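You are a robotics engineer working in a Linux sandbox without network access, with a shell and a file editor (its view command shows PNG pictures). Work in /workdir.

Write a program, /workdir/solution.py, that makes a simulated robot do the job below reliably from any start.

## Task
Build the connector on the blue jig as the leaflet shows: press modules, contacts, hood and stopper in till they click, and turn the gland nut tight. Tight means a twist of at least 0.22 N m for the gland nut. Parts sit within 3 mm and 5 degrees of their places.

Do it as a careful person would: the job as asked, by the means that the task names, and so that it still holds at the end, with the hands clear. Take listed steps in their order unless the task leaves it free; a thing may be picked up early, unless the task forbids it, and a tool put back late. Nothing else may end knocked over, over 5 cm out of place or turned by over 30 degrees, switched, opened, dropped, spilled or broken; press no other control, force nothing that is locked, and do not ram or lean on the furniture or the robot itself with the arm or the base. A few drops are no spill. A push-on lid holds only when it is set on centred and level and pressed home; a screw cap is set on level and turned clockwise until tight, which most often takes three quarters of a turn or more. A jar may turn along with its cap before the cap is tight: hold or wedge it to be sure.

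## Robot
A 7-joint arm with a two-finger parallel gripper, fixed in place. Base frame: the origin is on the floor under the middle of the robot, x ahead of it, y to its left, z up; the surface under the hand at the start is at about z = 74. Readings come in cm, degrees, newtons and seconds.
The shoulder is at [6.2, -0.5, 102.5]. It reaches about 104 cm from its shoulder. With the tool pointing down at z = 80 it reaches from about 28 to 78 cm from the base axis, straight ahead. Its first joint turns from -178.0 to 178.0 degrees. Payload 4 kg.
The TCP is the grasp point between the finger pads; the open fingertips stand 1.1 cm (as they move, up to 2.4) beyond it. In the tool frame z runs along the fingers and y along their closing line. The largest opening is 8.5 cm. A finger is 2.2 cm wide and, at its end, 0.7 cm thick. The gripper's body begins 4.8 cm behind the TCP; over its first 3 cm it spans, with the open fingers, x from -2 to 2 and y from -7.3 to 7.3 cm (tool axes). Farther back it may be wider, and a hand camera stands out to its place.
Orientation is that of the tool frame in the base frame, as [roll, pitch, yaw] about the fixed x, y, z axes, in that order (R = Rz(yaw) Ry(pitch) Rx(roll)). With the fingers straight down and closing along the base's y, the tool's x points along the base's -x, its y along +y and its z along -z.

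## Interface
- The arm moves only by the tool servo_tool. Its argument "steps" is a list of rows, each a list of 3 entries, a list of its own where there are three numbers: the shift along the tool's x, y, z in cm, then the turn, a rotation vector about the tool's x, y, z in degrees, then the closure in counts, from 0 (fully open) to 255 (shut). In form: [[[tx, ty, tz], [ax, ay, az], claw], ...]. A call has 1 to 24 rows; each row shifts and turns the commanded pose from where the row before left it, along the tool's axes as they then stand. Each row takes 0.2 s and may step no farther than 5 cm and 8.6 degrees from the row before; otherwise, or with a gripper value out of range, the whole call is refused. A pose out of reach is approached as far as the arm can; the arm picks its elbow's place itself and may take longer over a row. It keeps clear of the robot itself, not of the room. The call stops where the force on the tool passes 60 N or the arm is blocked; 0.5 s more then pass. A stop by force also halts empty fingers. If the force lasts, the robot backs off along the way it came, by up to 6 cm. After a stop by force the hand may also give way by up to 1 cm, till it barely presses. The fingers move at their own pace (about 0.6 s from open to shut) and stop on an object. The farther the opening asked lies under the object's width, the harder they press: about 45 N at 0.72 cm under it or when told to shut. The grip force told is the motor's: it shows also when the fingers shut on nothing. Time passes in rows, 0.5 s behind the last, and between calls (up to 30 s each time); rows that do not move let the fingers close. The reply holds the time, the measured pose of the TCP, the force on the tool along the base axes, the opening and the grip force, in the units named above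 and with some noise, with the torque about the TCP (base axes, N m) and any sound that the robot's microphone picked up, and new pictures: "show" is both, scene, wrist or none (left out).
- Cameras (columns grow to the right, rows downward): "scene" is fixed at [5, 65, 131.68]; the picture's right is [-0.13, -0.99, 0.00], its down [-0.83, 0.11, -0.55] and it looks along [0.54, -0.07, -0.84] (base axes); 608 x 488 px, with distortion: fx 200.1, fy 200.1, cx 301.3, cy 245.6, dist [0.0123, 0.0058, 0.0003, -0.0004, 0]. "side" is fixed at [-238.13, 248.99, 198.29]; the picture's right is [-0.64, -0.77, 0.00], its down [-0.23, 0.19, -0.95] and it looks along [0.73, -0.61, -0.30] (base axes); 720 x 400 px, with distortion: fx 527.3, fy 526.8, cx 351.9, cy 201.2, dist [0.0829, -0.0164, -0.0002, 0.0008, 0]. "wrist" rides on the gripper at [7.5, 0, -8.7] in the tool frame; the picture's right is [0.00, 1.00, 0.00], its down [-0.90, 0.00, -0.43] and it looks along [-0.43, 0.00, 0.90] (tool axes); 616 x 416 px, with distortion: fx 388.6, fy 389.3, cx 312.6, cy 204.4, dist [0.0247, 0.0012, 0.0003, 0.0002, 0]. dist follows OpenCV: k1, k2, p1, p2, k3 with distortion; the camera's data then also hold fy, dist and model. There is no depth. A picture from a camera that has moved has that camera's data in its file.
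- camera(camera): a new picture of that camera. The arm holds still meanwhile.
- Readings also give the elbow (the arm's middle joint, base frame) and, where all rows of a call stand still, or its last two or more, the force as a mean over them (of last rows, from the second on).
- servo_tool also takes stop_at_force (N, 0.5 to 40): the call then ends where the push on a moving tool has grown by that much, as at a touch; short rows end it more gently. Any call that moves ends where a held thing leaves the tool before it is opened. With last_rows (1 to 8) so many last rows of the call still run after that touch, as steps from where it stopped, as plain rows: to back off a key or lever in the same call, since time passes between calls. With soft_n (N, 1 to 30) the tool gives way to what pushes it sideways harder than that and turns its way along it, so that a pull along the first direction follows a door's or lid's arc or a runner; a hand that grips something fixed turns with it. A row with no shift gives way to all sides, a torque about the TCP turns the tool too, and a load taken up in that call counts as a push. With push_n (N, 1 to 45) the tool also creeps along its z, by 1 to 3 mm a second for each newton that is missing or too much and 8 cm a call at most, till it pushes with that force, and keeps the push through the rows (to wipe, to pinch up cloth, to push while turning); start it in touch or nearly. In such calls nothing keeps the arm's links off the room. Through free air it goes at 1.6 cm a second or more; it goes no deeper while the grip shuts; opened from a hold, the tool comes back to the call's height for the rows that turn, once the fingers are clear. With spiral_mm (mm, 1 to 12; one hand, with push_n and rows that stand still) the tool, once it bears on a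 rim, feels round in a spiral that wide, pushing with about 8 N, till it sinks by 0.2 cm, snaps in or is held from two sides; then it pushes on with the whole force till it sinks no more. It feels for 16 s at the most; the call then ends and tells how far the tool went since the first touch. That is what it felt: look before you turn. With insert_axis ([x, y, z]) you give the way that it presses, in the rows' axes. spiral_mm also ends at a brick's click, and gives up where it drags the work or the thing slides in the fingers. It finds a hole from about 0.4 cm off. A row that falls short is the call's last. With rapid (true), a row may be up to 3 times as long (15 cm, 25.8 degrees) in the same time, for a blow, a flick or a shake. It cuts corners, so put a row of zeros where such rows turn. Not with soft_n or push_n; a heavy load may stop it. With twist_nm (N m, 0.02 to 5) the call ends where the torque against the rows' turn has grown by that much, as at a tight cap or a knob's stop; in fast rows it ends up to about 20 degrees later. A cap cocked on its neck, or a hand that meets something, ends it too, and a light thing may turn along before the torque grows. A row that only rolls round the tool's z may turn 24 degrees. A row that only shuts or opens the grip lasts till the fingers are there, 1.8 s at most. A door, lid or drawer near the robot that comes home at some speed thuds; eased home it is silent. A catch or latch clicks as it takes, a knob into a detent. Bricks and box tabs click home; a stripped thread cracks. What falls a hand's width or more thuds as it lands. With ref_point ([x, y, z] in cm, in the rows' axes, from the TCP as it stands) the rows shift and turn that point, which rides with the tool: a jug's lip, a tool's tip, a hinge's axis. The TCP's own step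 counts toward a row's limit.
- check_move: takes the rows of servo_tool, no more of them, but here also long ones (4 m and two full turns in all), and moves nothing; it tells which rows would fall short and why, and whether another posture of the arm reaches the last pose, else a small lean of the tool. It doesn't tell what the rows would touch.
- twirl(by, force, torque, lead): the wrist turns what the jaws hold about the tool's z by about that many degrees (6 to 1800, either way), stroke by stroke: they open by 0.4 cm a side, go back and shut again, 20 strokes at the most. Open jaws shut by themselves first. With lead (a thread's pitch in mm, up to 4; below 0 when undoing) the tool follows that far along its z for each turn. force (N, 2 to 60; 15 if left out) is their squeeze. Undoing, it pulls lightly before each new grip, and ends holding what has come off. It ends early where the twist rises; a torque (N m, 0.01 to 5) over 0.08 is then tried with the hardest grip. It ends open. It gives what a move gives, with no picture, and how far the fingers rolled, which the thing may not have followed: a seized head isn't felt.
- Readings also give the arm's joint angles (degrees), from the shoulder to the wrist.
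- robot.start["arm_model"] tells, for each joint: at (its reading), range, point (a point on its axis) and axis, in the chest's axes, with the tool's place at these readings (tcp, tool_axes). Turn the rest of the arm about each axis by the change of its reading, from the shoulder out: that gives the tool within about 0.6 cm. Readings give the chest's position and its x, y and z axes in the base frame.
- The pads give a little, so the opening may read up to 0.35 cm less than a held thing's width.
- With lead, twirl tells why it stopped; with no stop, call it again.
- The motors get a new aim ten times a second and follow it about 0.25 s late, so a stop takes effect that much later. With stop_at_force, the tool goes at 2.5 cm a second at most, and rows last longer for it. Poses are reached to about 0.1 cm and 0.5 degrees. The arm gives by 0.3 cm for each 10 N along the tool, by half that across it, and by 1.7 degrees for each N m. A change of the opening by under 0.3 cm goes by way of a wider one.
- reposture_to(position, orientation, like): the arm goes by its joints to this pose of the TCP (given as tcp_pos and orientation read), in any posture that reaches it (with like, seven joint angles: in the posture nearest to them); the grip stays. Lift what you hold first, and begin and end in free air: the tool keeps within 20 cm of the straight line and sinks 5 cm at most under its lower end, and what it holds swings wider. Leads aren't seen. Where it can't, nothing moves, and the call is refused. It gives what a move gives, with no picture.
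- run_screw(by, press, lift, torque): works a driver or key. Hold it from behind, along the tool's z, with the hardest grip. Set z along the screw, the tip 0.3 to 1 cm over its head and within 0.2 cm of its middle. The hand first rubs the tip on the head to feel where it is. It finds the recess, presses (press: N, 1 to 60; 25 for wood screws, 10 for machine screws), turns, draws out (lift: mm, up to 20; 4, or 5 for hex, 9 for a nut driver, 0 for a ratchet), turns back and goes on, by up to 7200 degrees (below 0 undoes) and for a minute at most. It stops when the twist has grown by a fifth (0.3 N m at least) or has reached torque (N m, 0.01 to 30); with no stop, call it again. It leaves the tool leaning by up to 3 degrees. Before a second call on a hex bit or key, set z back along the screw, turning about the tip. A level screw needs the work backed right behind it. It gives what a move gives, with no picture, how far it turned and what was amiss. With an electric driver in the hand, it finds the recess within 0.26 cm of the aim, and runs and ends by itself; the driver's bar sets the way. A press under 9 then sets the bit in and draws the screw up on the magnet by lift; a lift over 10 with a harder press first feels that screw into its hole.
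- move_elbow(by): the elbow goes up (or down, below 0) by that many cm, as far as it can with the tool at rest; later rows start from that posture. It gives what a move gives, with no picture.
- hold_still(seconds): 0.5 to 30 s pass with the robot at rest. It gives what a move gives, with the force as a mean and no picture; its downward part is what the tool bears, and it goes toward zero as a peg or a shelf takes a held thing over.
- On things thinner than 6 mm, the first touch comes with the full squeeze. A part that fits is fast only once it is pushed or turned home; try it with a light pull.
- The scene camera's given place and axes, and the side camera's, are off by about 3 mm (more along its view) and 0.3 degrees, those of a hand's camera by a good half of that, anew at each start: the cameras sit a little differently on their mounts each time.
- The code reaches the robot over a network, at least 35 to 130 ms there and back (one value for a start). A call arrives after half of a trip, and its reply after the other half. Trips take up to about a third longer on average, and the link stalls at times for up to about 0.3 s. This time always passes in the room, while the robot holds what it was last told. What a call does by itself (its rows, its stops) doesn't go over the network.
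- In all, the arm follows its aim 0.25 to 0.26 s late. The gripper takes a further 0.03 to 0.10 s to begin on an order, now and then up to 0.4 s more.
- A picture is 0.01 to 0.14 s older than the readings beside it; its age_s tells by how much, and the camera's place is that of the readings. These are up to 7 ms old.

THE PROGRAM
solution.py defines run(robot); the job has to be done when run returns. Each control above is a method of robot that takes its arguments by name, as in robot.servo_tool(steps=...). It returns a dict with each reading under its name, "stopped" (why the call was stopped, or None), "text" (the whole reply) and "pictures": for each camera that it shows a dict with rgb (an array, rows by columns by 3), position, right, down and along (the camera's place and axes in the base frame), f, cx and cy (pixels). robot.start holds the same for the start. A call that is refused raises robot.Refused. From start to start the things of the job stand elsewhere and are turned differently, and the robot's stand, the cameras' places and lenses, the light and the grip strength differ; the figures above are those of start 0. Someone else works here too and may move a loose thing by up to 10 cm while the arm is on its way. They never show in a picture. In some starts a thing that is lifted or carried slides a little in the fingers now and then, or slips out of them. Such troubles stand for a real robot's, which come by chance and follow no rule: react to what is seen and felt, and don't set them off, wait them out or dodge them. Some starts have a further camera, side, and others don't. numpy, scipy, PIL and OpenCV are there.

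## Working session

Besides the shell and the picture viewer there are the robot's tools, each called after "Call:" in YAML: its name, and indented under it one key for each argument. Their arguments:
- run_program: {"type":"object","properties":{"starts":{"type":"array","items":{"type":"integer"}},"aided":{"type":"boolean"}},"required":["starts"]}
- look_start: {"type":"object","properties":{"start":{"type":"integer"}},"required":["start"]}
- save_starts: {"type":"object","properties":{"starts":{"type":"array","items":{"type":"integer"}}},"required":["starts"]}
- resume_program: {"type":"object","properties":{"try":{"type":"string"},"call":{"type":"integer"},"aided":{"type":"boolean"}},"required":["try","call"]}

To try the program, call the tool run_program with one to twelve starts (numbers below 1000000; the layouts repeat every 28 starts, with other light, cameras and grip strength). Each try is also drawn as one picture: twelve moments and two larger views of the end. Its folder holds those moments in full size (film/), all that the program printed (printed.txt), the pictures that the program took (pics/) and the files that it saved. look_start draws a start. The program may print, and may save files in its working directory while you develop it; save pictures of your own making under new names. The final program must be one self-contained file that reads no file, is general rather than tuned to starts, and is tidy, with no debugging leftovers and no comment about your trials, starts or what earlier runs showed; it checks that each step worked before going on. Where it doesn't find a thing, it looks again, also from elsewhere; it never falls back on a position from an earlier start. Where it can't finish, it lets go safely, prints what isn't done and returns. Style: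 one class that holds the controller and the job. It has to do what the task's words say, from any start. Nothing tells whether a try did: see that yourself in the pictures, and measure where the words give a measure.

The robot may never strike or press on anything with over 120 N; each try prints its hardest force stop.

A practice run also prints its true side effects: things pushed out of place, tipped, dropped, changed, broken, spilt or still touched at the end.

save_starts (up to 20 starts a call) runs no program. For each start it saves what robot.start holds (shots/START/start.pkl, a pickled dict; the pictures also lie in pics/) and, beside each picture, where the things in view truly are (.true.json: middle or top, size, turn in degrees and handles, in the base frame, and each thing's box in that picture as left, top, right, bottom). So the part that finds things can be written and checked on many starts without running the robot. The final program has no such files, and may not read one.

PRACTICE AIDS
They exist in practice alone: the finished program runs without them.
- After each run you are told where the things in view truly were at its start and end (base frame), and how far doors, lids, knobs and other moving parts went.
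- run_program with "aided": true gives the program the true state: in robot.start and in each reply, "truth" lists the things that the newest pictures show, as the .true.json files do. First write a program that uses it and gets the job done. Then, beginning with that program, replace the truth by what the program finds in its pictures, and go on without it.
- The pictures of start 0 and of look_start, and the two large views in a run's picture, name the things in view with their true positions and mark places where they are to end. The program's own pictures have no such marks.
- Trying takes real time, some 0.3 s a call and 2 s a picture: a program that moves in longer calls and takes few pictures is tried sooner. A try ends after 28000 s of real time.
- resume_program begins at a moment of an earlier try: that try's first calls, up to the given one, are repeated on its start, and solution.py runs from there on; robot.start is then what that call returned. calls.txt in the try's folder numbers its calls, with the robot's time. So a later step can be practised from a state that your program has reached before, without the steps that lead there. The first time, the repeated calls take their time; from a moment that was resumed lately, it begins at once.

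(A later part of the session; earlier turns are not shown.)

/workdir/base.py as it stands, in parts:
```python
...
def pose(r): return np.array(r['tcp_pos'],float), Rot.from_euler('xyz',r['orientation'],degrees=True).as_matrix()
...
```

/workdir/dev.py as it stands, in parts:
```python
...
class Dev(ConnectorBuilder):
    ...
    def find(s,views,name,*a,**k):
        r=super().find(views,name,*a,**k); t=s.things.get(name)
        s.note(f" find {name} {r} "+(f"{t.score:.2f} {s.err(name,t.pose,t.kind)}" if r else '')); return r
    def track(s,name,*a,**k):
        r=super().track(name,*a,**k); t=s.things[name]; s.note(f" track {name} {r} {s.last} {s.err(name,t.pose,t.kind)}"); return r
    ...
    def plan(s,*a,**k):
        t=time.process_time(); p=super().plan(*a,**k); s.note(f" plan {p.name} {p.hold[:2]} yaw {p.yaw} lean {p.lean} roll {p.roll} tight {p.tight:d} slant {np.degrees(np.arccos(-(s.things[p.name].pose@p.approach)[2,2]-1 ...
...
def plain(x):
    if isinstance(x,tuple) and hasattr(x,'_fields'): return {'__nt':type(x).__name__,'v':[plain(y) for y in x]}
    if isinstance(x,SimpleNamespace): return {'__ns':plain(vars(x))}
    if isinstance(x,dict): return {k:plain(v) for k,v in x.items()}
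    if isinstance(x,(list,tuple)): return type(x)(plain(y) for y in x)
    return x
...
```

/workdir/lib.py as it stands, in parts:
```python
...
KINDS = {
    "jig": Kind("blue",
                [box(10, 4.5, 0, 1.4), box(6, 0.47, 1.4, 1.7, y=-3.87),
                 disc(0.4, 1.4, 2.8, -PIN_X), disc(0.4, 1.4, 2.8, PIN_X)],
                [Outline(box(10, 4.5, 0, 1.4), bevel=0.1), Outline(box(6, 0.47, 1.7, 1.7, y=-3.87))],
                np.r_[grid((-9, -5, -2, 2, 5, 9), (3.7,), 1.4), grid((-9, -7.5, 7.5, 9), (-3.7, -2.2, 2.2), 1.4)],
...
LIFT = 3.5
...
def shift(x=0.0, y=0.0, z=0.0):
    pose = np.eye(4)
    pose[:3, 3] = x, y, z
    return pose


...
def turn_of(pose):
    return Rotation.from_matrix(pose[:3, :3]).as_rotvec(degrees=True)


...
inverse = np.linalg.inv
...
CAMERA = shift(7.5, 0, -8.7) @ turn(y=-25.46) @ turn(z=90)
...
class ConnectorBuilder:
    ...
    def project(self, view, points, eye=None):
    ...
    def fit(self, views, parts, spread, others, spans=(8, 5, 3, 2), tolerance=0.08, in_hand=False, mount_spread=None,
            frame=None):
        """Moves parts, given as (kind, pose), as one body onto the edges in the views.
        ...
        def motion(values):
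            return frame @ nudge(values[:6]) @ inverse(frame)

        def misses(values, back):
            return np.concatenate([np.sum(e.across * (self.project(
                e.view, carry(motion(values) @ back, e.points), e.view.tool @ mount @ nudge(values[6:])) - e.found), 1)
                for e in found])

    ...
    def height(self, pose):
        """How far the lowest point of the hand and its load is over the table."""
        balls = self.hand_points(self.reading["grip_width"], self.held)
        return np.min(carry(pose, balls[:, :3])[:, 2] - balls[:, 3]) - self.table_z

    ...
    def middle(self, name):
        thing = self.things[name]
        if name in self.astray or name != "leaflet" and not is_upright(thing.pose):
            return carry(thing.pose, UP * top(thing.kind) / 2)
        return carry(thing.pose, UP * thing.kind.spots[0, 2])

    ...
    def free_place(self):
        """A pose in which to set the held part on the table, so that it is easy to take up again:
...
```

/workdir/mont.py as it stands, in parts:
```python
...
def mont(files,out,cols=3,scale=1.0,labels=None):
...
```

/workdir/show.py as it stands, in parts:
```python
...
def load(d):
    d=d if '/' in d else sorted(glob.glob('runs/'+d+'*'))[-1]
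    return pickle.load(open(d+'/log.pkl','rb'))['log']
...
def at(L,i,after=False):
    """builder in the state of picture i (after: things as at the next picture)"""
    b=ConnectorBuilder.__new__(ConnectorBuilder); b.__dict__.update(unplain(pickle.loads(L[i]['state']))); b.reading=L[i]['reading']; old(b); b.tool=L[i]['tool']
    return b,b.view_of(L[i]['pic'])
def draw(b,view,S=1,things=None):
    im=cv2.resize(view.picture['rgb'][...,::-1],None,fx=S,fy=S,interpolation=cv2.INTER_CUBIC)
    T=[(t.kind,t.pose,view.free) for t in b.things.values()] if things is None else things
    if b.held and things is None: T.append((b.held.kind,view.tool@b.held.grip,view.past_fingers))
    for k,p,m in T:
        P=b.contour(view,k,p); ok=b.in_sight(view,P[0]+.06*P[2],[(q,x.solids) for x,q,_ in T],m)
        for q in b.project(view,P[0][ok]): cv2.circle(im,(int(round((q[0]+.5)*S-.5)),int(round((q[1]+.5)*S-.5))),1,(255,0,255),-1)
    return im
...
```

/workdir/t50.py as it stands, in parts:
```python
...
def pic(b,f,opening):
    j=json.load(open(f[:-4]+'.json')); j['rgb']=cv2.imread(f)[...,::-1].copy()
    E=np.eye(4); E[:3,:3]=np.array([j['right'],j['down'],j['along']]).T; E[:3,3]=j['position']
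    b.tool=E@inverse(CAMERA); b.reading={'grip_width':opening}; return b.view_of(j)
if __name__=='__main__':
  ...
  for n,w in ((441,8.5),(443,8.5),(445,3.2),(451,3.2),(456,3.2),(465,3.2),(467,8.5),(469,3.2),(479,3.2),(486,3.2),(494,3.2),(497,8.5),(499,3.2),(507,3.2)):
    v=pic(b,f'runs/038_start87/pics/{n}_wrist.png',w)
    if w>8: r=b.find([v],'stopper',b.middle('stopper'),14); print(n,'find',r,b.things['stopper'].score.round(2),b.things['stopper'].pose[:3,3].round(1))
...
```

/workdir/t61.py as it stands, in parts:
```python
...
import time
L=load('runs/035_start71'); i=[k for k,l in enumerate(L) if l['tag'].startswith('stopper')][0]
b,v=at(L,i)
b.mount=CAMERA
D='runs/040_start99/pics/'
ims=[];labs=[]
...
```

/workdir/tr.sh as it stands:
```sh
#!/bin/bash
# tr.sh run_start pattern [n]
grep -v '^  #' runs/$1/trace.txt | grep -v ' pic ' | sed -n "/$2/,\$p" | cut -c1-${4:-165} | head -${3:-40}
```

View /workdir/tmp/a.png

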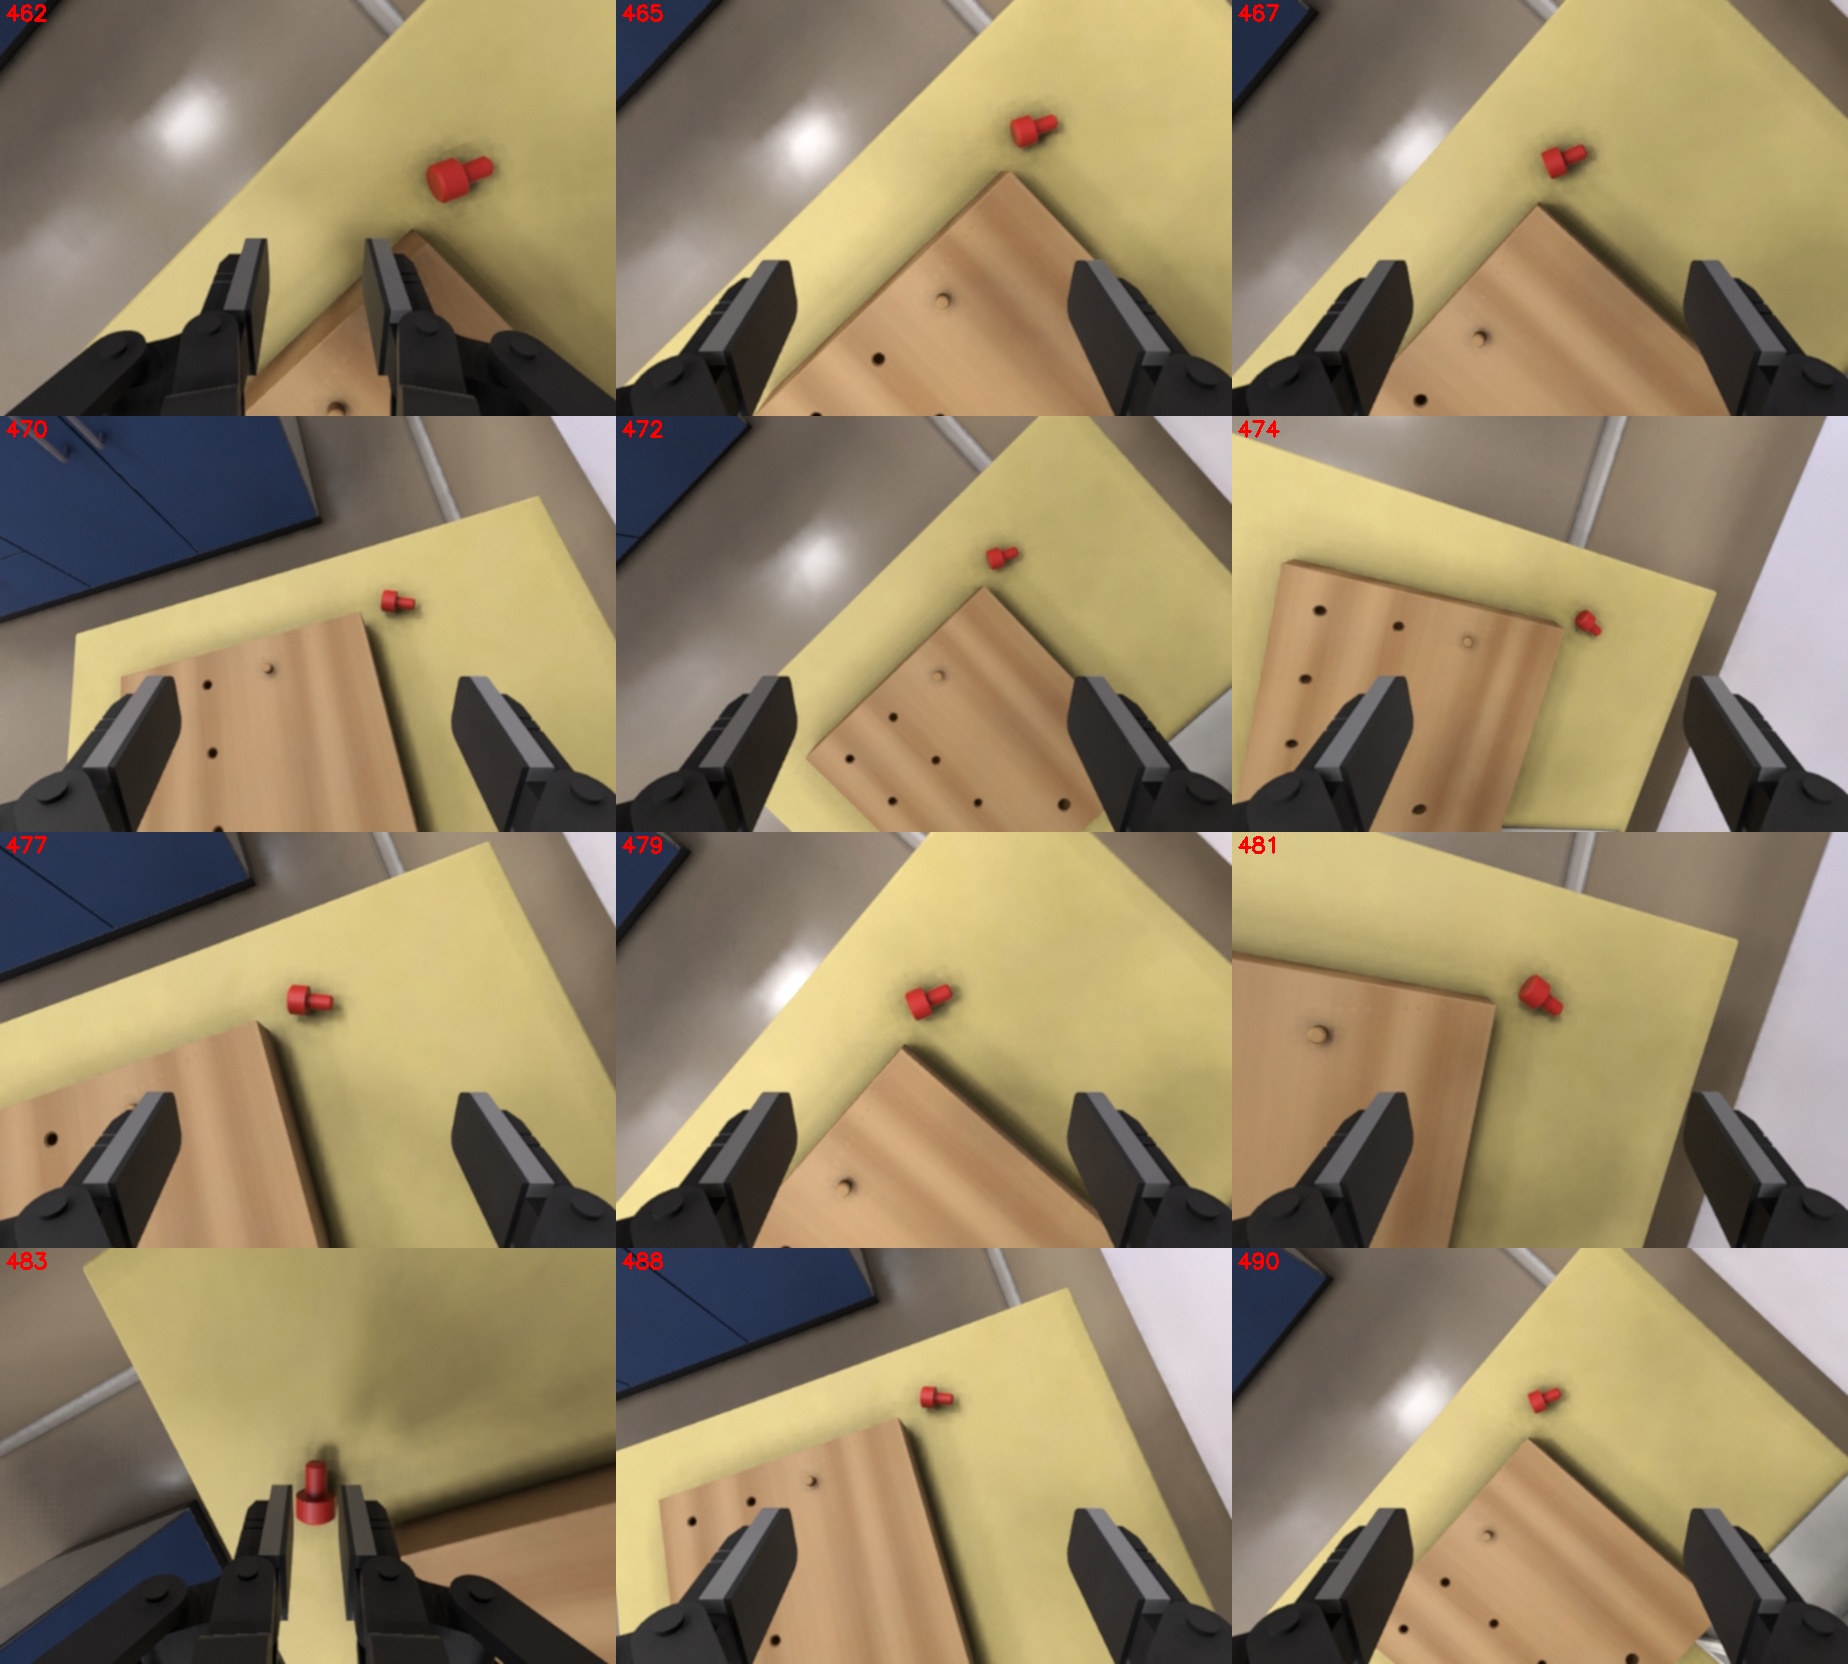

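```bash
cd /workdir && export OMP_NUM_THREADS=1 OPENBLAS_NUM_THREADS=1 && cat > t62.py <<'EOF'
from t50 import *
import time
L=load('runs/035_start71'); i=[k for k,l in enumerate(L) if l['tag'].startswith('stopper')][0]
b,v=at(L,i)
b.mount=CAMERA
D='runs/040_start99/pics/'
def P(n,w=8.5): return pic(b,D+f'{n}_wrist.png',w)
def show(g): print('  grasp',g.hold[:2],g.hold.by_ends,'yaw',g.yaw,'lean',g.lean,'roll',g.roll,'slant',round(g.slant),'tight',g.tight,'cost',round(g.cost,1),'open',g.opening,'low',round(b.height(b.things['stopper'].pose@g.approach),2) if 'stopper' in b.things else None)
V=[P(n) for n in (470,472,474)]; print(b.find(V,'block',b.middle('block'),5), b.things['block'].pose[:3,3])
for ns,h,w in (((477,479,481),483,1.5),((494,496,498),501,3.3),((513,515,517),519,2.5)):
    V=[P(n) for n in ns]; b.things['stopper'].pose=shift(11,79,74)
    r=b.find(V,'stopper',b.middle('stopper'),6,True); t=b.things['stopper']; print(ns,r,t.score.round(2),t.pose[:3,3].round(2),t.pose[:3,2].round(2))
    g=b.plan('stopper',(0,0,12.55)); b.reading={'grip_width':g.opening}; show(g); b.misses.append(g)
    v=P(h,g.opening); print('  actual tool',b.tool[:3,3].round(1),b.tool[:3,2].round(2),b.tool[:3,1].round(2)); A=t.pose@g.approach; print('  plan',A[:3,3].round(1),A[:3,2].round(2),A[:3,1].round(2))
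    print('  track',b.track('stopper',[v]),t.pose[:3,3].round(2))
g.taken=g.grip; b.tool=shift(z=LIFT)@t.pose@g.approach; g.attitude=shift(*-b.tool[:3,3])@b.tool; b.held=g; del b.things['stopper']; b.reading={'grip_width':g.hold.width}
pickle.dump(plain(b.__dict__) if 'plain' in globals() else None,open('tmp/b62.pkl','wb'))
t0=time.time()
try: print(b.free_place().round(2))
except Trouble as e: print(e)
print(time.time()-t0)
EOF
python t62.py; grep -n "def plain" -A12 dev.py
```

```text
True [ 9.18139068 62.44447283 73.99820259]
(477, 479, 481) True 0.69 [12.17 80.5  74.53] [-0.93 -0.35  0.07]
  grasp (2.6, 0) True yaw 255 lean 0 roll 0 slant 20 tight True cost 15.0 open 3.3 low 0.2
  actual tool [11.9 78.6 80.6] [ 0.06  0.3  -0.95] [ 0.33 -0.91 -0.26]
  plan [11.4 79.4 76.8] [-0.18  0.29 -0.94] [ 0.93  0.35 -0.07]
  track True [12.2  80.36 74.53]
(494, 496, 498) True 0.62 [12.04 80.95 74.88] [-0.95 -0.32  0.  ]
  grasp (1.8, 0.85) False yaw 180 lean -72 roll 10 slant 21 tight False cost 26.6 open 3.2 low 0.37
  actual tool [ 7.6 78.4 80.2] [ 0.43  0.31 -0.85] [ 0.5  -0.86 -0.06]
  plan [ 9.7 79.7 77.2] [ 0.23  0.26 -0.94] [ 0.36 -0.92 -0.17]
  track True [12.15 80.83 74.88]
(513, 515, 517) True 0.42 [14.99 82.64 74.9 ] [-0.73  0.68  0.  ]
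  grasp (1.8, 0.85) False yaw 15 lean 126 roll -18 slant 35 tight False cost 39.9 open 3.2 low 0.13
  actual tool [15.8 80.7 80.1] [-0.31  0.44 -0.84] [0.79 0.61 0.02]
  plan [14.5 82.7 76.6] [-0.34  0.45 -0.82] [ 0.8   0.59 -0.  ]
  track True [14.89 82.64 74.9 ]
no place to put the stopper down
8.079661130905151
64:def plain(x):
65-    if isinstance(x,tuple) and hasattr(x,'_fields'): return {'__nt':type(x).__name__,'v':[plain(y) for y in x]}
66-    if isinstance(x,SimpleNamespace): return {'__ns':plain(vars(x))}
67-    if isinstance(x,dict): return {k:plain(v) for k,v in x.items()}
68-    if isinstance(x,(list,tuple)): return type(x)(plain(y) for y in x)
69-    return x
70-def unplain(x):
71-    if isinstance(x,dict):
72-        if '__nt' in x: return globals()[x['__nt']](*[unplain(y) for y in x['v']])
73-        if '__ns' in x: return SimpleNamespace(**unplain(x['__ns']))
74-        return {k:unplain(v) for k,v in x.items()}
75-    if isinstance(x,(list,tuple)): return type(x)(unplain(y) for y in x)
76-    return x
```

```bash
cd /workdir && export OMP_NUM_THREADS=1 OPENBLAS_NUM_THREADS=1 && sed -n 1,60p src/p1_see.py; sed -n 100,200p src/p1_see.py; ls runs/040_start99/pics | grep png | head -16 | tr '\n' ' '; head -30 runs/040_start99/calls.txt | tr '\n' ';'
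```

```text
    # ---------------------------------------------------------------- pictures

    def snap(self):
        """A picture from the wrist, with what is needed to measure in it."""
        picture = self.robot.camera(camera="wrist")["pictures"]["wrist"]
        return self.view_of(picture)

    def view_of(self, picture):
        view = SimpleNamespace(picture=picture, tool=self.tool, opening=self.reading["grip_width"], shades={},
                               image=cv2.GaussianBlur(picture["rgb"].astype(np.float32), (0, 0), 0.6))
        view.past_fingers = self.free_mask(view, [(view.tool, self.fingers(view.opening, 0.12))])
        view.free = view.past_fingers
        if self.held:
            view.free = view.free & self.free_mask(view, [(view.tool @ self.held.grip, self.held.kind.solids)])
        on_table = self.shade(view, "yellow", 1.0)
        grey = view.image[..., 0]
        view.level = np.median(grey[on_table]) if on_table.mean() > 0.03 else np.percentile(grey[view.free], 75)
        view.shades = {}
        return view

    @staticmethod
    def fingers(opening, pad=0.0):
        """The fingers and their links as prisms in the tool frame."""
        tip, half = fingertip(opening), opening / 2
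        parts = ((1.1, 0, 0.75, 0, 3.8), (0.9, 0.5, 1.35, 0.6, 3.8), (1.4, 0.2, 2.1, 3.2, 4.6),
                 (1.95, 0.1, 3.2, 4.0, 7.5))
        return [box(a + pad, (outer - inner) / 2 + pad, tip - high - pad, tip - low + pad,
                    y=sign * (half + (outer + inner) / 2))
                for sign in (-1, 1) for a, inner, outer, low, high in parts]

    def eye(self, view):
        return view.tool @ self.mount

    def project(self, view, points, eye=None):
        picture = view.picture
        local = carry(inverse(self.eye(view) if eye is None else eye), points)
        depth = np.maximum(local[..., 2], 0.5)
        x, y = np.clip(local[..., 0] / depth, -3, 3), np.clip(local[..., 1] / depth, -3, 3)
        k1, k2, p1, p2 = picture.get("dist", np.zeros(4))[:4]
        r2 = x * x + y * y
        scale = 1 + (k1 + k2 * np.minimum(r2, 1.5)) * np.minimum(r2, 1.5)
        u = x * scale + 2 * p1 * x * y + p2 * (r2 + 2 * x * x)
        v = y * scale + p1 * (r2 + 2 * y * y) + 2 * p2 * x * y
        return np.stack([picture["f"] * u + picture["cx"], picture.get("fy", picture["f"]) * v + picture["cy"]], -1)

    def free_mask(self, view, bodies):
        """The pixels that these bodies, given as (pose, prisms), leave free."""
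        mask = np.ones(view.picture["rgb"].shape[:2], np.uint8)
        for pose, prisms in bodies:
            for prism in prisms:
                pixels = self.project(view, carry(pose, hull(prism)))
                cv2.fillConvexPoly(mask, cv2.convexHull(np.round(pixels).astype(np.int32)), 0)
        return cv2.erode(mask, np.ones((5, 5)), borderValue=0) > 0

    def shade(self, view, colour, level=None):
        """The pixels of a colour."""
        if colour not in view.shades:
            smooth = cv2.GaussianBlur(view.image, (0, 0), 0.6)
            hue, saturation, value = cv2.split(cv2.cvtColor((smooth * self.balance).astype(np.float32),
                                                            cv2.COLOR_RGB2HSV))
    def contour(self, view, kind, pose):
        """What of a thing's outlines faces the camera: points, tangents, outward normals, dark side."""
        eye = carry(inverse(pose), self.eye(view)[:3, 3])
        rows = []
        for prism, side, dark, bevel in kind.outlines:
            rim, normals = border(prism, 0.5)
            normals = normals * side
            near = np.sum((eye - rim) * normals, 1) > 0
            for end, z, rounding in ((1, prism.z1, bevel), (-1, prism.z0, 0)):
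                points = rim - rounding * normals + (z - rounding) * UP
                tangents = np.cross(UP, normals)
                outward = unit(np.cross(tangents, eye - points))
                outward *= np.sign(np.sum(outward * (normals + end * UP), 1))[:, None]
                edge = np.c_[points + rounding * outward, tangents, outward, np.full(len(rim), dark * side)]
                rows.append(edge[near != (end * (eye[2] - z) > 0)])
            toward = (eye - (prism.x, prism.y, 0)) * (1, 1, 0)
            if side > 0 and prism.z1 - prism.z0 > 1 and near.any():
                for sign in (-1, 1):
                    edge = np.zeros(3)
                    for _ in range(3):
                        normal = sign * unit(np.cross(UP, toward - edge))
                        edge = np.sign(normal) * (prism.a - prism.r, prism.b - prism.r, 0) + prism.r * normal
                    for z in np.arange(prism.z0 + 0.3, prism.z1 - 0.2 - bevel, 0.4):
                        rows.append(np.r_[edge + (prism.x, prism.y, z), UP, normal, dark][None])
        rows = np.concatenate(rows)
        return carry(pose, rows[:, :3]), rows[:, 3:6] @ pose[:3, :3].T, rows[:, 6:9] @ pose[:3, :3].T, rows[:, 9]

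    def edges(self, view, parts, others, span, mask):
        """Seeks the edges of parts, given as (kind, pose), within span pixels of where they are expected."""
        points, tangents, outward, dark = map(np.concatenate, zip(*(self.contour(view, *part) for part in parts)))
        bodies = others + [(pose, kind.solids) for kind, pose in parts]
        seen = (self.in_sight(view, points + 0.06 * outward, bodies, mask)
                & self.in_sight(view, points - 0.1 * outward, others, mask))
        share = seen.mean()
        if not seen.any():
            return None
        points, tangents, outward, dark = points[seen], tangents[seen], outward[seen], dark[seen]
        pixels = self.project(view, points)
        along = unit(self.project(view, points + 0.01 * tangents) - pixels)
        across = along[:, ::-1] * (1, -1)
        across *= np.sign(np.sum(across * (self.project(view, points + 0.01 * outward) - pixels), 1))[:, None]
        offsets = np.arange(-span - 1, span + 1.01, 0.25)
        profile = 0
        for slide in (-1, 0, 1):
            at = ((pixels + slide * along)[:, None] + offsets[:, None] * across[:, None]).astype(np.float32)
            profile = profile + cv2.remap(view.image, at[..., 0], at[..., 1], cv2.INTER_LINEAR,
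                                          borderMode=cv2.BORDER_REPLICATE) / 3
        change = (profile[:, 6:] - profile[:, :-6]) * 180 / view.level
        offsets = offsets[3:-3]
        strength = np.where(dark[:, None] == 0, np.linalg.norm(change, axis=2), dark[:, None] * change.sum(2) / 1.73)
        left, middle, right = strength[:, :-2], strength[:, 1:-1], strength[:, 2:]
        peaks = np.where((middle >= left) & (middle >= right) & (middle > 5), middle, 0)
        best = np.argmax(np.sqrt(peaks) * np.exp(-0.5 * (offsets[1:-1] / span) ** 2), 1)
        pick = np.arange(len(best)), best
        bend = np.minimum(left[pick] - 2 * middle[pick] + right[pick], -1e-6)
        offset = offsets[1:-1][best] + 0.25 * np.clip((left[pick] - right[pick]) / (2 * bend), -1, 1)
        return SimpleNamespace(view=view, points=points, across=across, found=pixels + offset[:, None] * across,
                               weight=np.minimum(peaks[pick] / 20, 1), offset=offset, share=share)

    def fit(self, views, parts, spread, others, spans=(8, 5, 3, 2), tolerance=0.08, in_hand=False, mount_spread=None,
            frame=None):
        """Moves parts, given as (kind, pose), as one body onto the edges in the views.

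        spread: how far the body may be off in each of the six directions of frame (by default the first
        part's pose). With mount_spread, the camera's place on the hand is corrected too.
        Returns the motion, the share of the visible outline that matches, and its count of points and its share.
        """
        frame = parts[0][1] if frame is None else frame
        spread = np.r_[spread, np.zeros(6) if mount_spread is None else mount_spread]
        free = np.nonzero(spread)[0]
        state, mount = np.zeros(12), self.mount
        slack = {id(view): max(1.0, tolerance * self.scale(view, frame)) for view in views}

        def motion(values):
            return frame @ nudge(values[:6]) @ inverse(frame)

        def misses(values, back):
            return np.concatenate([np.sum(e.across * (self.project(
                e.view, carry(motion(values) @ back, e.points), e.view.tool @ mount @ nudge(values[6:])) - e.found), 1)
                for e in found])

        for span in (*spans, None):
            moved = [(kind, motion(state) @ pose) for kind, pose in parts]
            found = [self.edges(view, moved, others, span or round(slack[id(view)]) + 1.5,
                                view.past_fingers if in_hand else view.free) for view in views]
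            found = [e for e in found if e]
            if not found:
                return SimpleNamespace(motion=np.eye(4), match=0.0, count=0, share=0.0, change=state[:6])
            weight = np.concatenate([e.weight for e in found])
            back = inverse(motion(state))
            for _ in range(4 if span and len(free) else 0):
                miss = misses(state, back)
                slopes = np.stack([misses(state + 0.01 * np.eye(12)[i], back) - miss for i in free], 1) * 100
                trust = weight / (1 + (miss / max(0.5, span / 4)) ** 2)
                prior = 1 / spread[free] ** 2
                state[free] -= np.linalg.solve(slopes.T @ (trust[:, None] * slopes) + np.diag(prior),
                                               slopes.T @ (trust * miss) + prior * state[free])
            self.mount = mount @ nudge(state[6:])
        close = np.concatenate([np.abs(e.offset) < slack[id(e.view)] for e in found])
        return SimpleNamespace(motion=motion(state), match=np.mean(close * np.minimum(2 * weight, 1)), count=len(close),
                               share=max(e.share for e in found), change=state[:6])
000_scene.png 000_side.png 000_wrist.png 004_wrist.png 006_wrist.png 009_wrist.png 011_wrist.png 014_wrist.png 020_wrist.png 024_wrist.png 027_wrist.png 031_wrist.png 035_wrist.png 040_wrist.png 044_wrist.png 047_wrist.png 1 1.2 s servo_tool;2 8.1 s reposture_to;3 8.2 s camera;4 10.5 s reposture_to;5 10.6 s camera;6 13.7 s reposture_to;7 13.8 s camera;8 15.9 s reposture_to;9 15.9 s camera;10 47.3 s servo_tool;11 47.4 s camera;12 52.9 s servo_tool;13 57.9 s servo_tool;14 59.9 s move_elbow;15 60.0 s camera;16 65.5 s servo_tool;17 68.1 s servo_tool;18 68.2 s camera;19 72.0 s servo_tool;20 72.1 s camera;21 84.5 s servo_tool;22 86.8 s servo_tool;23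 86.9 s camera;24 92.5 s servo_tool;25 93.5 s servo_tool;26 93.6 s camera;27 102.9 s servo_tool;28 103.9 s servo_tool;29 106.3 s move_elbow;30 106.4 s camera;
```

```bash
cd /workdir && export OMP_NUM_THREADS=1 OPENBLAS_NUM_THREADS=1 && cat > t63.py <<'EOF'
from t50 import *
import time
L=load('runs/035_start71'); i=[k for k,l in enumerate(L) if l['tag'].startswith('stopper')][0]
b,v=at(L,i)
b.mount=CAMERA
D='runs/040_start99/pics/'
def P(n,w=8.5): return pic(b,D+f'{n:03d}_wrist.png',w)
full=b.things['jig'].kind
V=[P(n) for n in (14,20,24,27)]
jig=b.things['jig']
r=b.fit(V,[(KINDS['jig'],jig.pose)],(1,1,0.04,0,0,5),[],(18,12,8,5,3,2,2),mount_spread=(0.3,0.3,0.4,0.3,0.3,0.3)); print(r.match, (inverse(CAMERA)@b.mount)[:3,3], turn_of(inverse(CAMERA)@b.mount), (r.motion@jig.pose)[:3,3])
V=[P(n) for n in (470,472,474)]; print(b.find(V,'block',b.middle('block'),5), b.things['block'].pose[:3,3])
def show(g): print('  grasp',g.hold[:2],g.hold.by_ends,'yaw',g.yaw,'lean',g.lean,'roll',g.roll,'slant',round(g.slant),'tight',g.tight,'cost',round(g.cost,1),'open',g.opening,'low',round(b.height(b.things['stopper'].pose@g.approach),2) if 'stopper' in b.things else None)
ims=[]
def crop(v):
    t=b.things['stopper']; im=draw(b,v,4,[(t.kind,t.pose,v.free)]); c=(b.project(v,b.middle('stopper'))*4).astype(int); ims.append(cv2.getRectSubPix(im,(400,400),(float(c[0]),float(c[1]))))
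for ns,h,w in (((477,479,481),483,1.5),((494,496,498),501,3.3),((513,515,517),519,2.5)):
    V=[P(n) for n in ns]; b.things['stopper'].pose=shift(11,79,74)
    r=b.find(V,'stopper',b.middle('stopper'),6,True); t=b.things['stopper']; print(ns,r,t.score.round(2),t.pose[:3,3].round(2),t.pose[:3,2].round(2))
    for v in V: crop(v)
    g=b.plan('stopper',(0,0,12.55)); b.reading={'grip_width':g.opening}; show(g); b.misses.append(g)
    v=P(h,g.opening); print('  actual tool',b.tool[:3,3].round(1),b.tool[:3,2].round(2),b.tool[:3,1].round(2)); A=t.pose@g.approach; print('  plan',A[:3,3].round(1),A[:3,2].round(2),A[:3,1].round(2))
    print('  track',b.track('stopper',[v]),t.pose[:3,3].round(2)); crop(v)
mont(ims,'tmp/a.png',4,1,['']*12)
EOF
python t63.py
```

```text
0.9410569105691057 [-0.10774684  0.2108269  -0.05349653] [0.17237749 0.0118841  0.32928385] [28.48550541 34.67836214 73.91484931]
True [ 9.08187462 62.33158138 73.99820259]
(477, 479, 481) True 0.74 [12.16 80.3  74.9 ] [-0.94 -0.34  0.  ]
  grasp (2.6, 0) True yaw 240 lean 0 roll 0 slant 30 tight True cost 11.3 open 3.3 low 0.82
  actual tool [11.9 78.6 80.6] [ 0.06  0.3  -0.95] [ 0.33 -0.91 -0.26]
  plan [11.3 78.8 77.3] [-0.17  0.47 -0.87] [ 0.94  0.34 -0.  ]
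  track True [12.13 80.33 74.9 ]
(494, 496, 498) True 0.71 [11.98 80.83 74.9 ] [-0.94 -0.34  0.  ]
  grasp (1.8, 0.85) False yaw 165 lean -81 roll 0 slant 17 tight False cost 24.0 open 3.2 low 0.22
  actual tool [ 7.6 78.4 80.2] [ 0.43  0.31 -0.85] [ 0.5  -0.86 -0.06]
  plan [10.  79.5 77.1] [ 0.06  0.29 -0.95] [ 0.33 -0.91 -0.26]
  track True [11.95 80.84 74.9 ]
(513, 515, 517) True 0.71 [14.92 82.55 74.88] [-0.74  0.67  0.  ]
  grasp (1.8, 0.85) False yaw 15 lean 126 roll -18 slant 35 tight False cost 39.9 open 3.2 low 0.13
  actual tool [15.8 80.7 80.1] [-0.31  0.44 -0.84] [0.79 0.61 0.02]
  plan [14.5 82.6 76.6] [-0.35  0.45 -0.82] [ 0.8  0.6 -0. ]
  track True [14.91 82.46 74.88]
```

View /workdir/tmp/a.png

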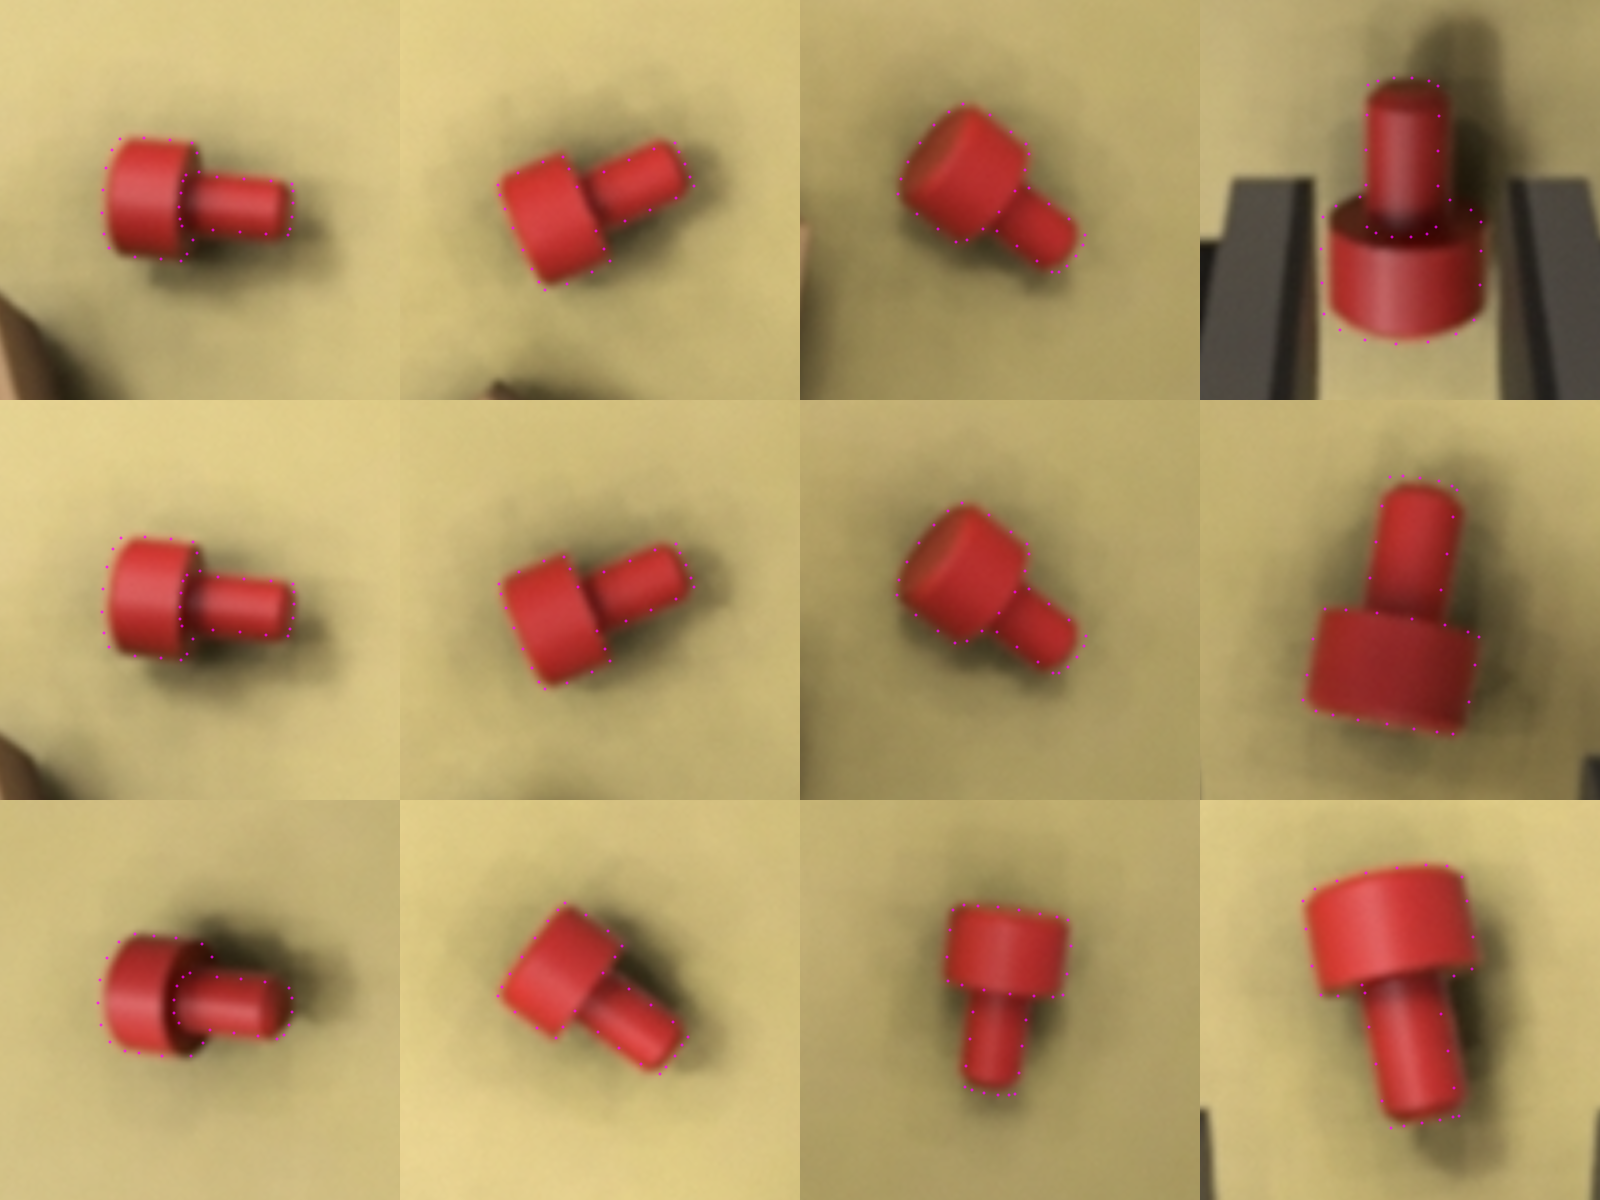

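```bash
cd /workdir && export OMP_NUM_THREADS=1 OPENBLAS_NUM_THREADS=1 && cat runs/040_start107/printed.txt; ls runs/040_start107/pics | grep png | tail -40 | tr '\n' ' '; python - <<'EOF'
import json,glob
f=glob.glob('shots/*/pics/*wrist*.true.json')+glob.glob('shots/*/*scene*.true.json')+glob.glob('shots/*/pics/*scene*.true.json')
for x in f[:40]:
    T=json.load(open(x)); T=T if isinstance(T,list) else T.get('things',T)
    s=[t for t in T if 'stopper' in str(t.get('name'))]
    if s: print(x,s[0]); break
EOF
./tr.sh 039_start4 'CK stopper' 60 170
```

```text
Trouble: the contact 7 has swung in the fingers
Trouble: the fingers touched something beside the stopper
Trouble: the fingers touched something beside the stopper
The connector is built.
264_wrist.png 266_wrist.png 268_wrist.png 270_wrist.png 274_wrist.png 281_wrist.png 295_wrist.png 304_wrist.png 312_wrist.png 320_wrist.png 328_wrist.png 336_wrist.png 345_wrist.png 353_wrist.png 363_wrist.png 365_wrist.png 367_wrist.png 374_wrist.png 376_wrist.png 378_wrist.png 387_wrist.png 394_wrist.png 409_wrist.png 416_wrist.png 489_wrist.png 494_wrist.png 496_wrist.png 498_wrist.png 501_wrist.png 503_wrist.png 505_wrist.png 508_wrist.png 513_wrist.png 515_wrist.png 517_wrist.png 519_wrist.png 521_wrist.png 523_wrist.png 525_wrist.png 532_wrist.png shots/8/pics/000_wrist.true.json {'name': 'gland stopper', 'centre': [27.9, 38.5, 75.3], 'size': [1.8, 1.8, 2.6], 'yaw': 35.0, 'tilt': 0, 'foot_top_z': [74.0, 76.6], 'box': [418, -9, 447, 14]}
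== CK stopper call 167 t=389.2 cpu=67
 find stopper False 
 find stopper False 
 find stopper False 
 find stopper False 
 find stopper True 0.83 [21.   27.64 75.38]
 find stopper True 0.90 [20.98 27.64 75.29] err [-0.02 -0.06 -0.01] yaw 0.0 tilt 0.1/0
 plan stopper (1.8, 1.1) yaw 30 lean 0 roll 0 tight 0 slant 0 cost 0.05 cpu 0
 track stopper True m0.96 s0.65 [-0.01 -0.02  0.    0.    0.    0.  ] [20.97 27.62 75.29] err [-0.03 -0.08 -0.01] yaw 0.0 tilt 0.1/0
 INJECT ('tilt', 0, 45, 0)
 TROUBLE injected drop
== CK stopper call 205 t=461.2 cpu=81
 plan stopper (1.8, 1.1) yaw 45 lean 0 roll 0 tight 0 slant 0 cost 0.03 cpu 0
 track stopper False m0.00 s0.68 [0. 0. 0. 0. 0. 0.] [33.36 27.26 75.34] err [ 7.16 -4.84  0.04] yaw -0.0 tilt 0.0/180
 find stopper True 1.00 [26.55 31.82 75.34] err [ 0.35 -0.28  0.04] yaw 0.0 tilt 0.0/180
 find stopper True 1.00 [26.2  32.07 75.34] err [ 0.   -0.03  0.04] yaw 0.0 tilt 0.0/180
 plan stopper (1.8, 1.1) yaw 15 lean 0 roll 0 tight 0 slant 0 cost 0.04 cpu 0
 track stopper True m0.63 s0.68 [0.22 0.43 0.   0.   0.   0.  ] [26.42 32.5  75.34] err [0.22 0.4  0.04] yaw 0.0 tilt 0.0/180
 TROUBLE the fingers did not shut on the stopper
== CK stopper call 220 t=484.2 cpu=84
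 find stopper True 0.59 [26.34 32.1  75.37] err [0.04 0.   0.07] yaw 0.0 tilt 180.0/180
 find stopper True 0.62 [26.33 32.07 75.34] err [ 0.03 -0.03  0.04] yaw 0.0 tilt 180.0/180
 plan stopper (1.8, 0.85) yaw 285 lean -126 roll 0 tight 0 slant 54 cost 29.33 cpu 10
 track stopper True m0.85 s0.95 [-0.03  0.08  0.    0.    0.   -0.  ] [26.3  32.15 75.34] err [0.   0.05 0.04] yaw 0.0 tilt 180.0/180
 TROUBLE the fingers touched something beside the stopper
== CK stopper call 239 t=545.3 cpu=110
 find stopper True 0.58 [26.34 32.08 75.36] err [ 0.04 -0.02  0.06] yaw 0.0 tilt 180.0/180
 find stopper True 0.67 [26.32 32.08 75.34] err [ 0.02 -0.02  0.04] yaw 0.0 tilt 180.0/180
 plan stopper (1.8, 0.85) yaw 210 lean 135 roll 0 tight 0 slant 45 cost 32.83 cpu 8
 track stopper True m0.94 s0.95 [ 0.05 -0.06  0.    0.    0.   -0.  ] [26.38 32.02 75.34] err [ 0.08 -0.08  0.04] yaw -0.0 tilt 180.0/180
 hold m0.88 s0.78 [-0.02  0.01  0.13  0.42 -0.28 -0.48] moved [-0.02  0.01  0.13] -0.3 [27.43 32.3  78.55] err [ 0.03  0.   -0.15] yaw 0.0 tilt 90.3/90
 put down stopper [27.4  31.96 75.13] err [ 0.4  -0.54  0.33] yaw 0.0 tilt 90.3/73
 find stopper True 0.65 [26.99 32.52 74.83] err [-0.01  0.02  0.03] yaw 0.0 tilt 74.2/73
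 find stopper True 0.71 [26.97 32.53 74.73] err [-0.03  0.03 -0.07] yaw -0.0 tilt 69.8/73
 plan stopper (1.8, 0.85) yaw 0 lean 36 roll 0 tight 0 slant 34 cost 10.25 cpu 1
 track stopper True m0.89 s0.51 [-0.14  0.15  0.    0.    0.   -0.2 ] [26.83 32.68 74.73] err [-0.17  0.18 -0.07] yaw -0.0 tilt 69.8/73
 hold m1.00 s0.21 [-0.02 -0.   -0.13  0.01  0.27 -0.04] moved [-0.01 -0.   -0.13] 0.3 [44.78 17.07 91.97] err [-0.02 -0.03 -0.13] yaw 0.0 tilt 0.3/4
 track jig True m0.78 s0.18 [-0.05 -0.04  0.    0.    0.    0.11] [44.95 17.25 75.44] err [-0.05 -0.05  0.04] yaw 0.3 tilt 0.0/0
 inserted left 0.81 clicked False
 pressed left -0.00 clicked True
 TROUBLE None
== CK end call 305 t=702.3 cpu=144
```

```bash
cd /workdir && export OMP_NUM_THREADS=1 OPENBLAS_NUM_THREADS=1 && cat > t64.py <<'EOF'
from t50 import *
D='runs/040_start107/pics/'
ims=[];labs=[]
for n in (489,494,496,498,501,503,505,508,513,515,517,519,521,523,525,532):
    j=json.load(open(D+f'{n}_wrist.json'))
    print(n,np.round(j['position'],1),np.round(j['along'],2))
    ims.append(cv2.imread(D+f'{n}_wrist.png')); labs.append(str(n))
mont(ims,'tmp/a.png',4,0.7,labs)
EOF
python t64.py
```

```text
489 [-1.5 69.3 89.8] [ 0.37 -0.22 -0.9 ]
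494 [ 19.   58.  103.2] [-0.39  0.16 -0.91]
496 [  4.9  71.5 107. ] [-0.   -0.27 -0.96]
498 [  0.4  63.1 106.7] [ 0.2   0.01 -0.98]
501 [15.1 60.  95. ] [-0.4   0.17 -0.9 ]
503 [ 4.9 74.1 97.3] [-0.   -0.43 -0.9 ]
505 [-1.6 61.7 96.7] [ 0.38  0.13 -0.92]
508 [-1.  69.8 89.9] [ 0.36 -0.23 -0.91]
513 [ 19.   57.9 103.1] [-0.4   0.16 -0.9 ]
515 [  4.8  71.6 106.9] [ 0.01 -0.27 -0.96]
517 [  0.4  63.3 106.6] [ 0.2   0.01 -0.98]
519 [15.  60.1 95.4] [-0.39  0.16 -0.9 ]
521 [ 5.2 73.7 96.8] [ 0.   -0.43 -0.9 ]
523 [-1.7 61.7 96.8] [ 0.37  0.12 -0.92]
525 [12.2 68.4 90.1] [-0.39 -0.15 -0.91]
532 [ 46.8  26.3 102.7] [-0.37 -0.23 -0.9 ]
```

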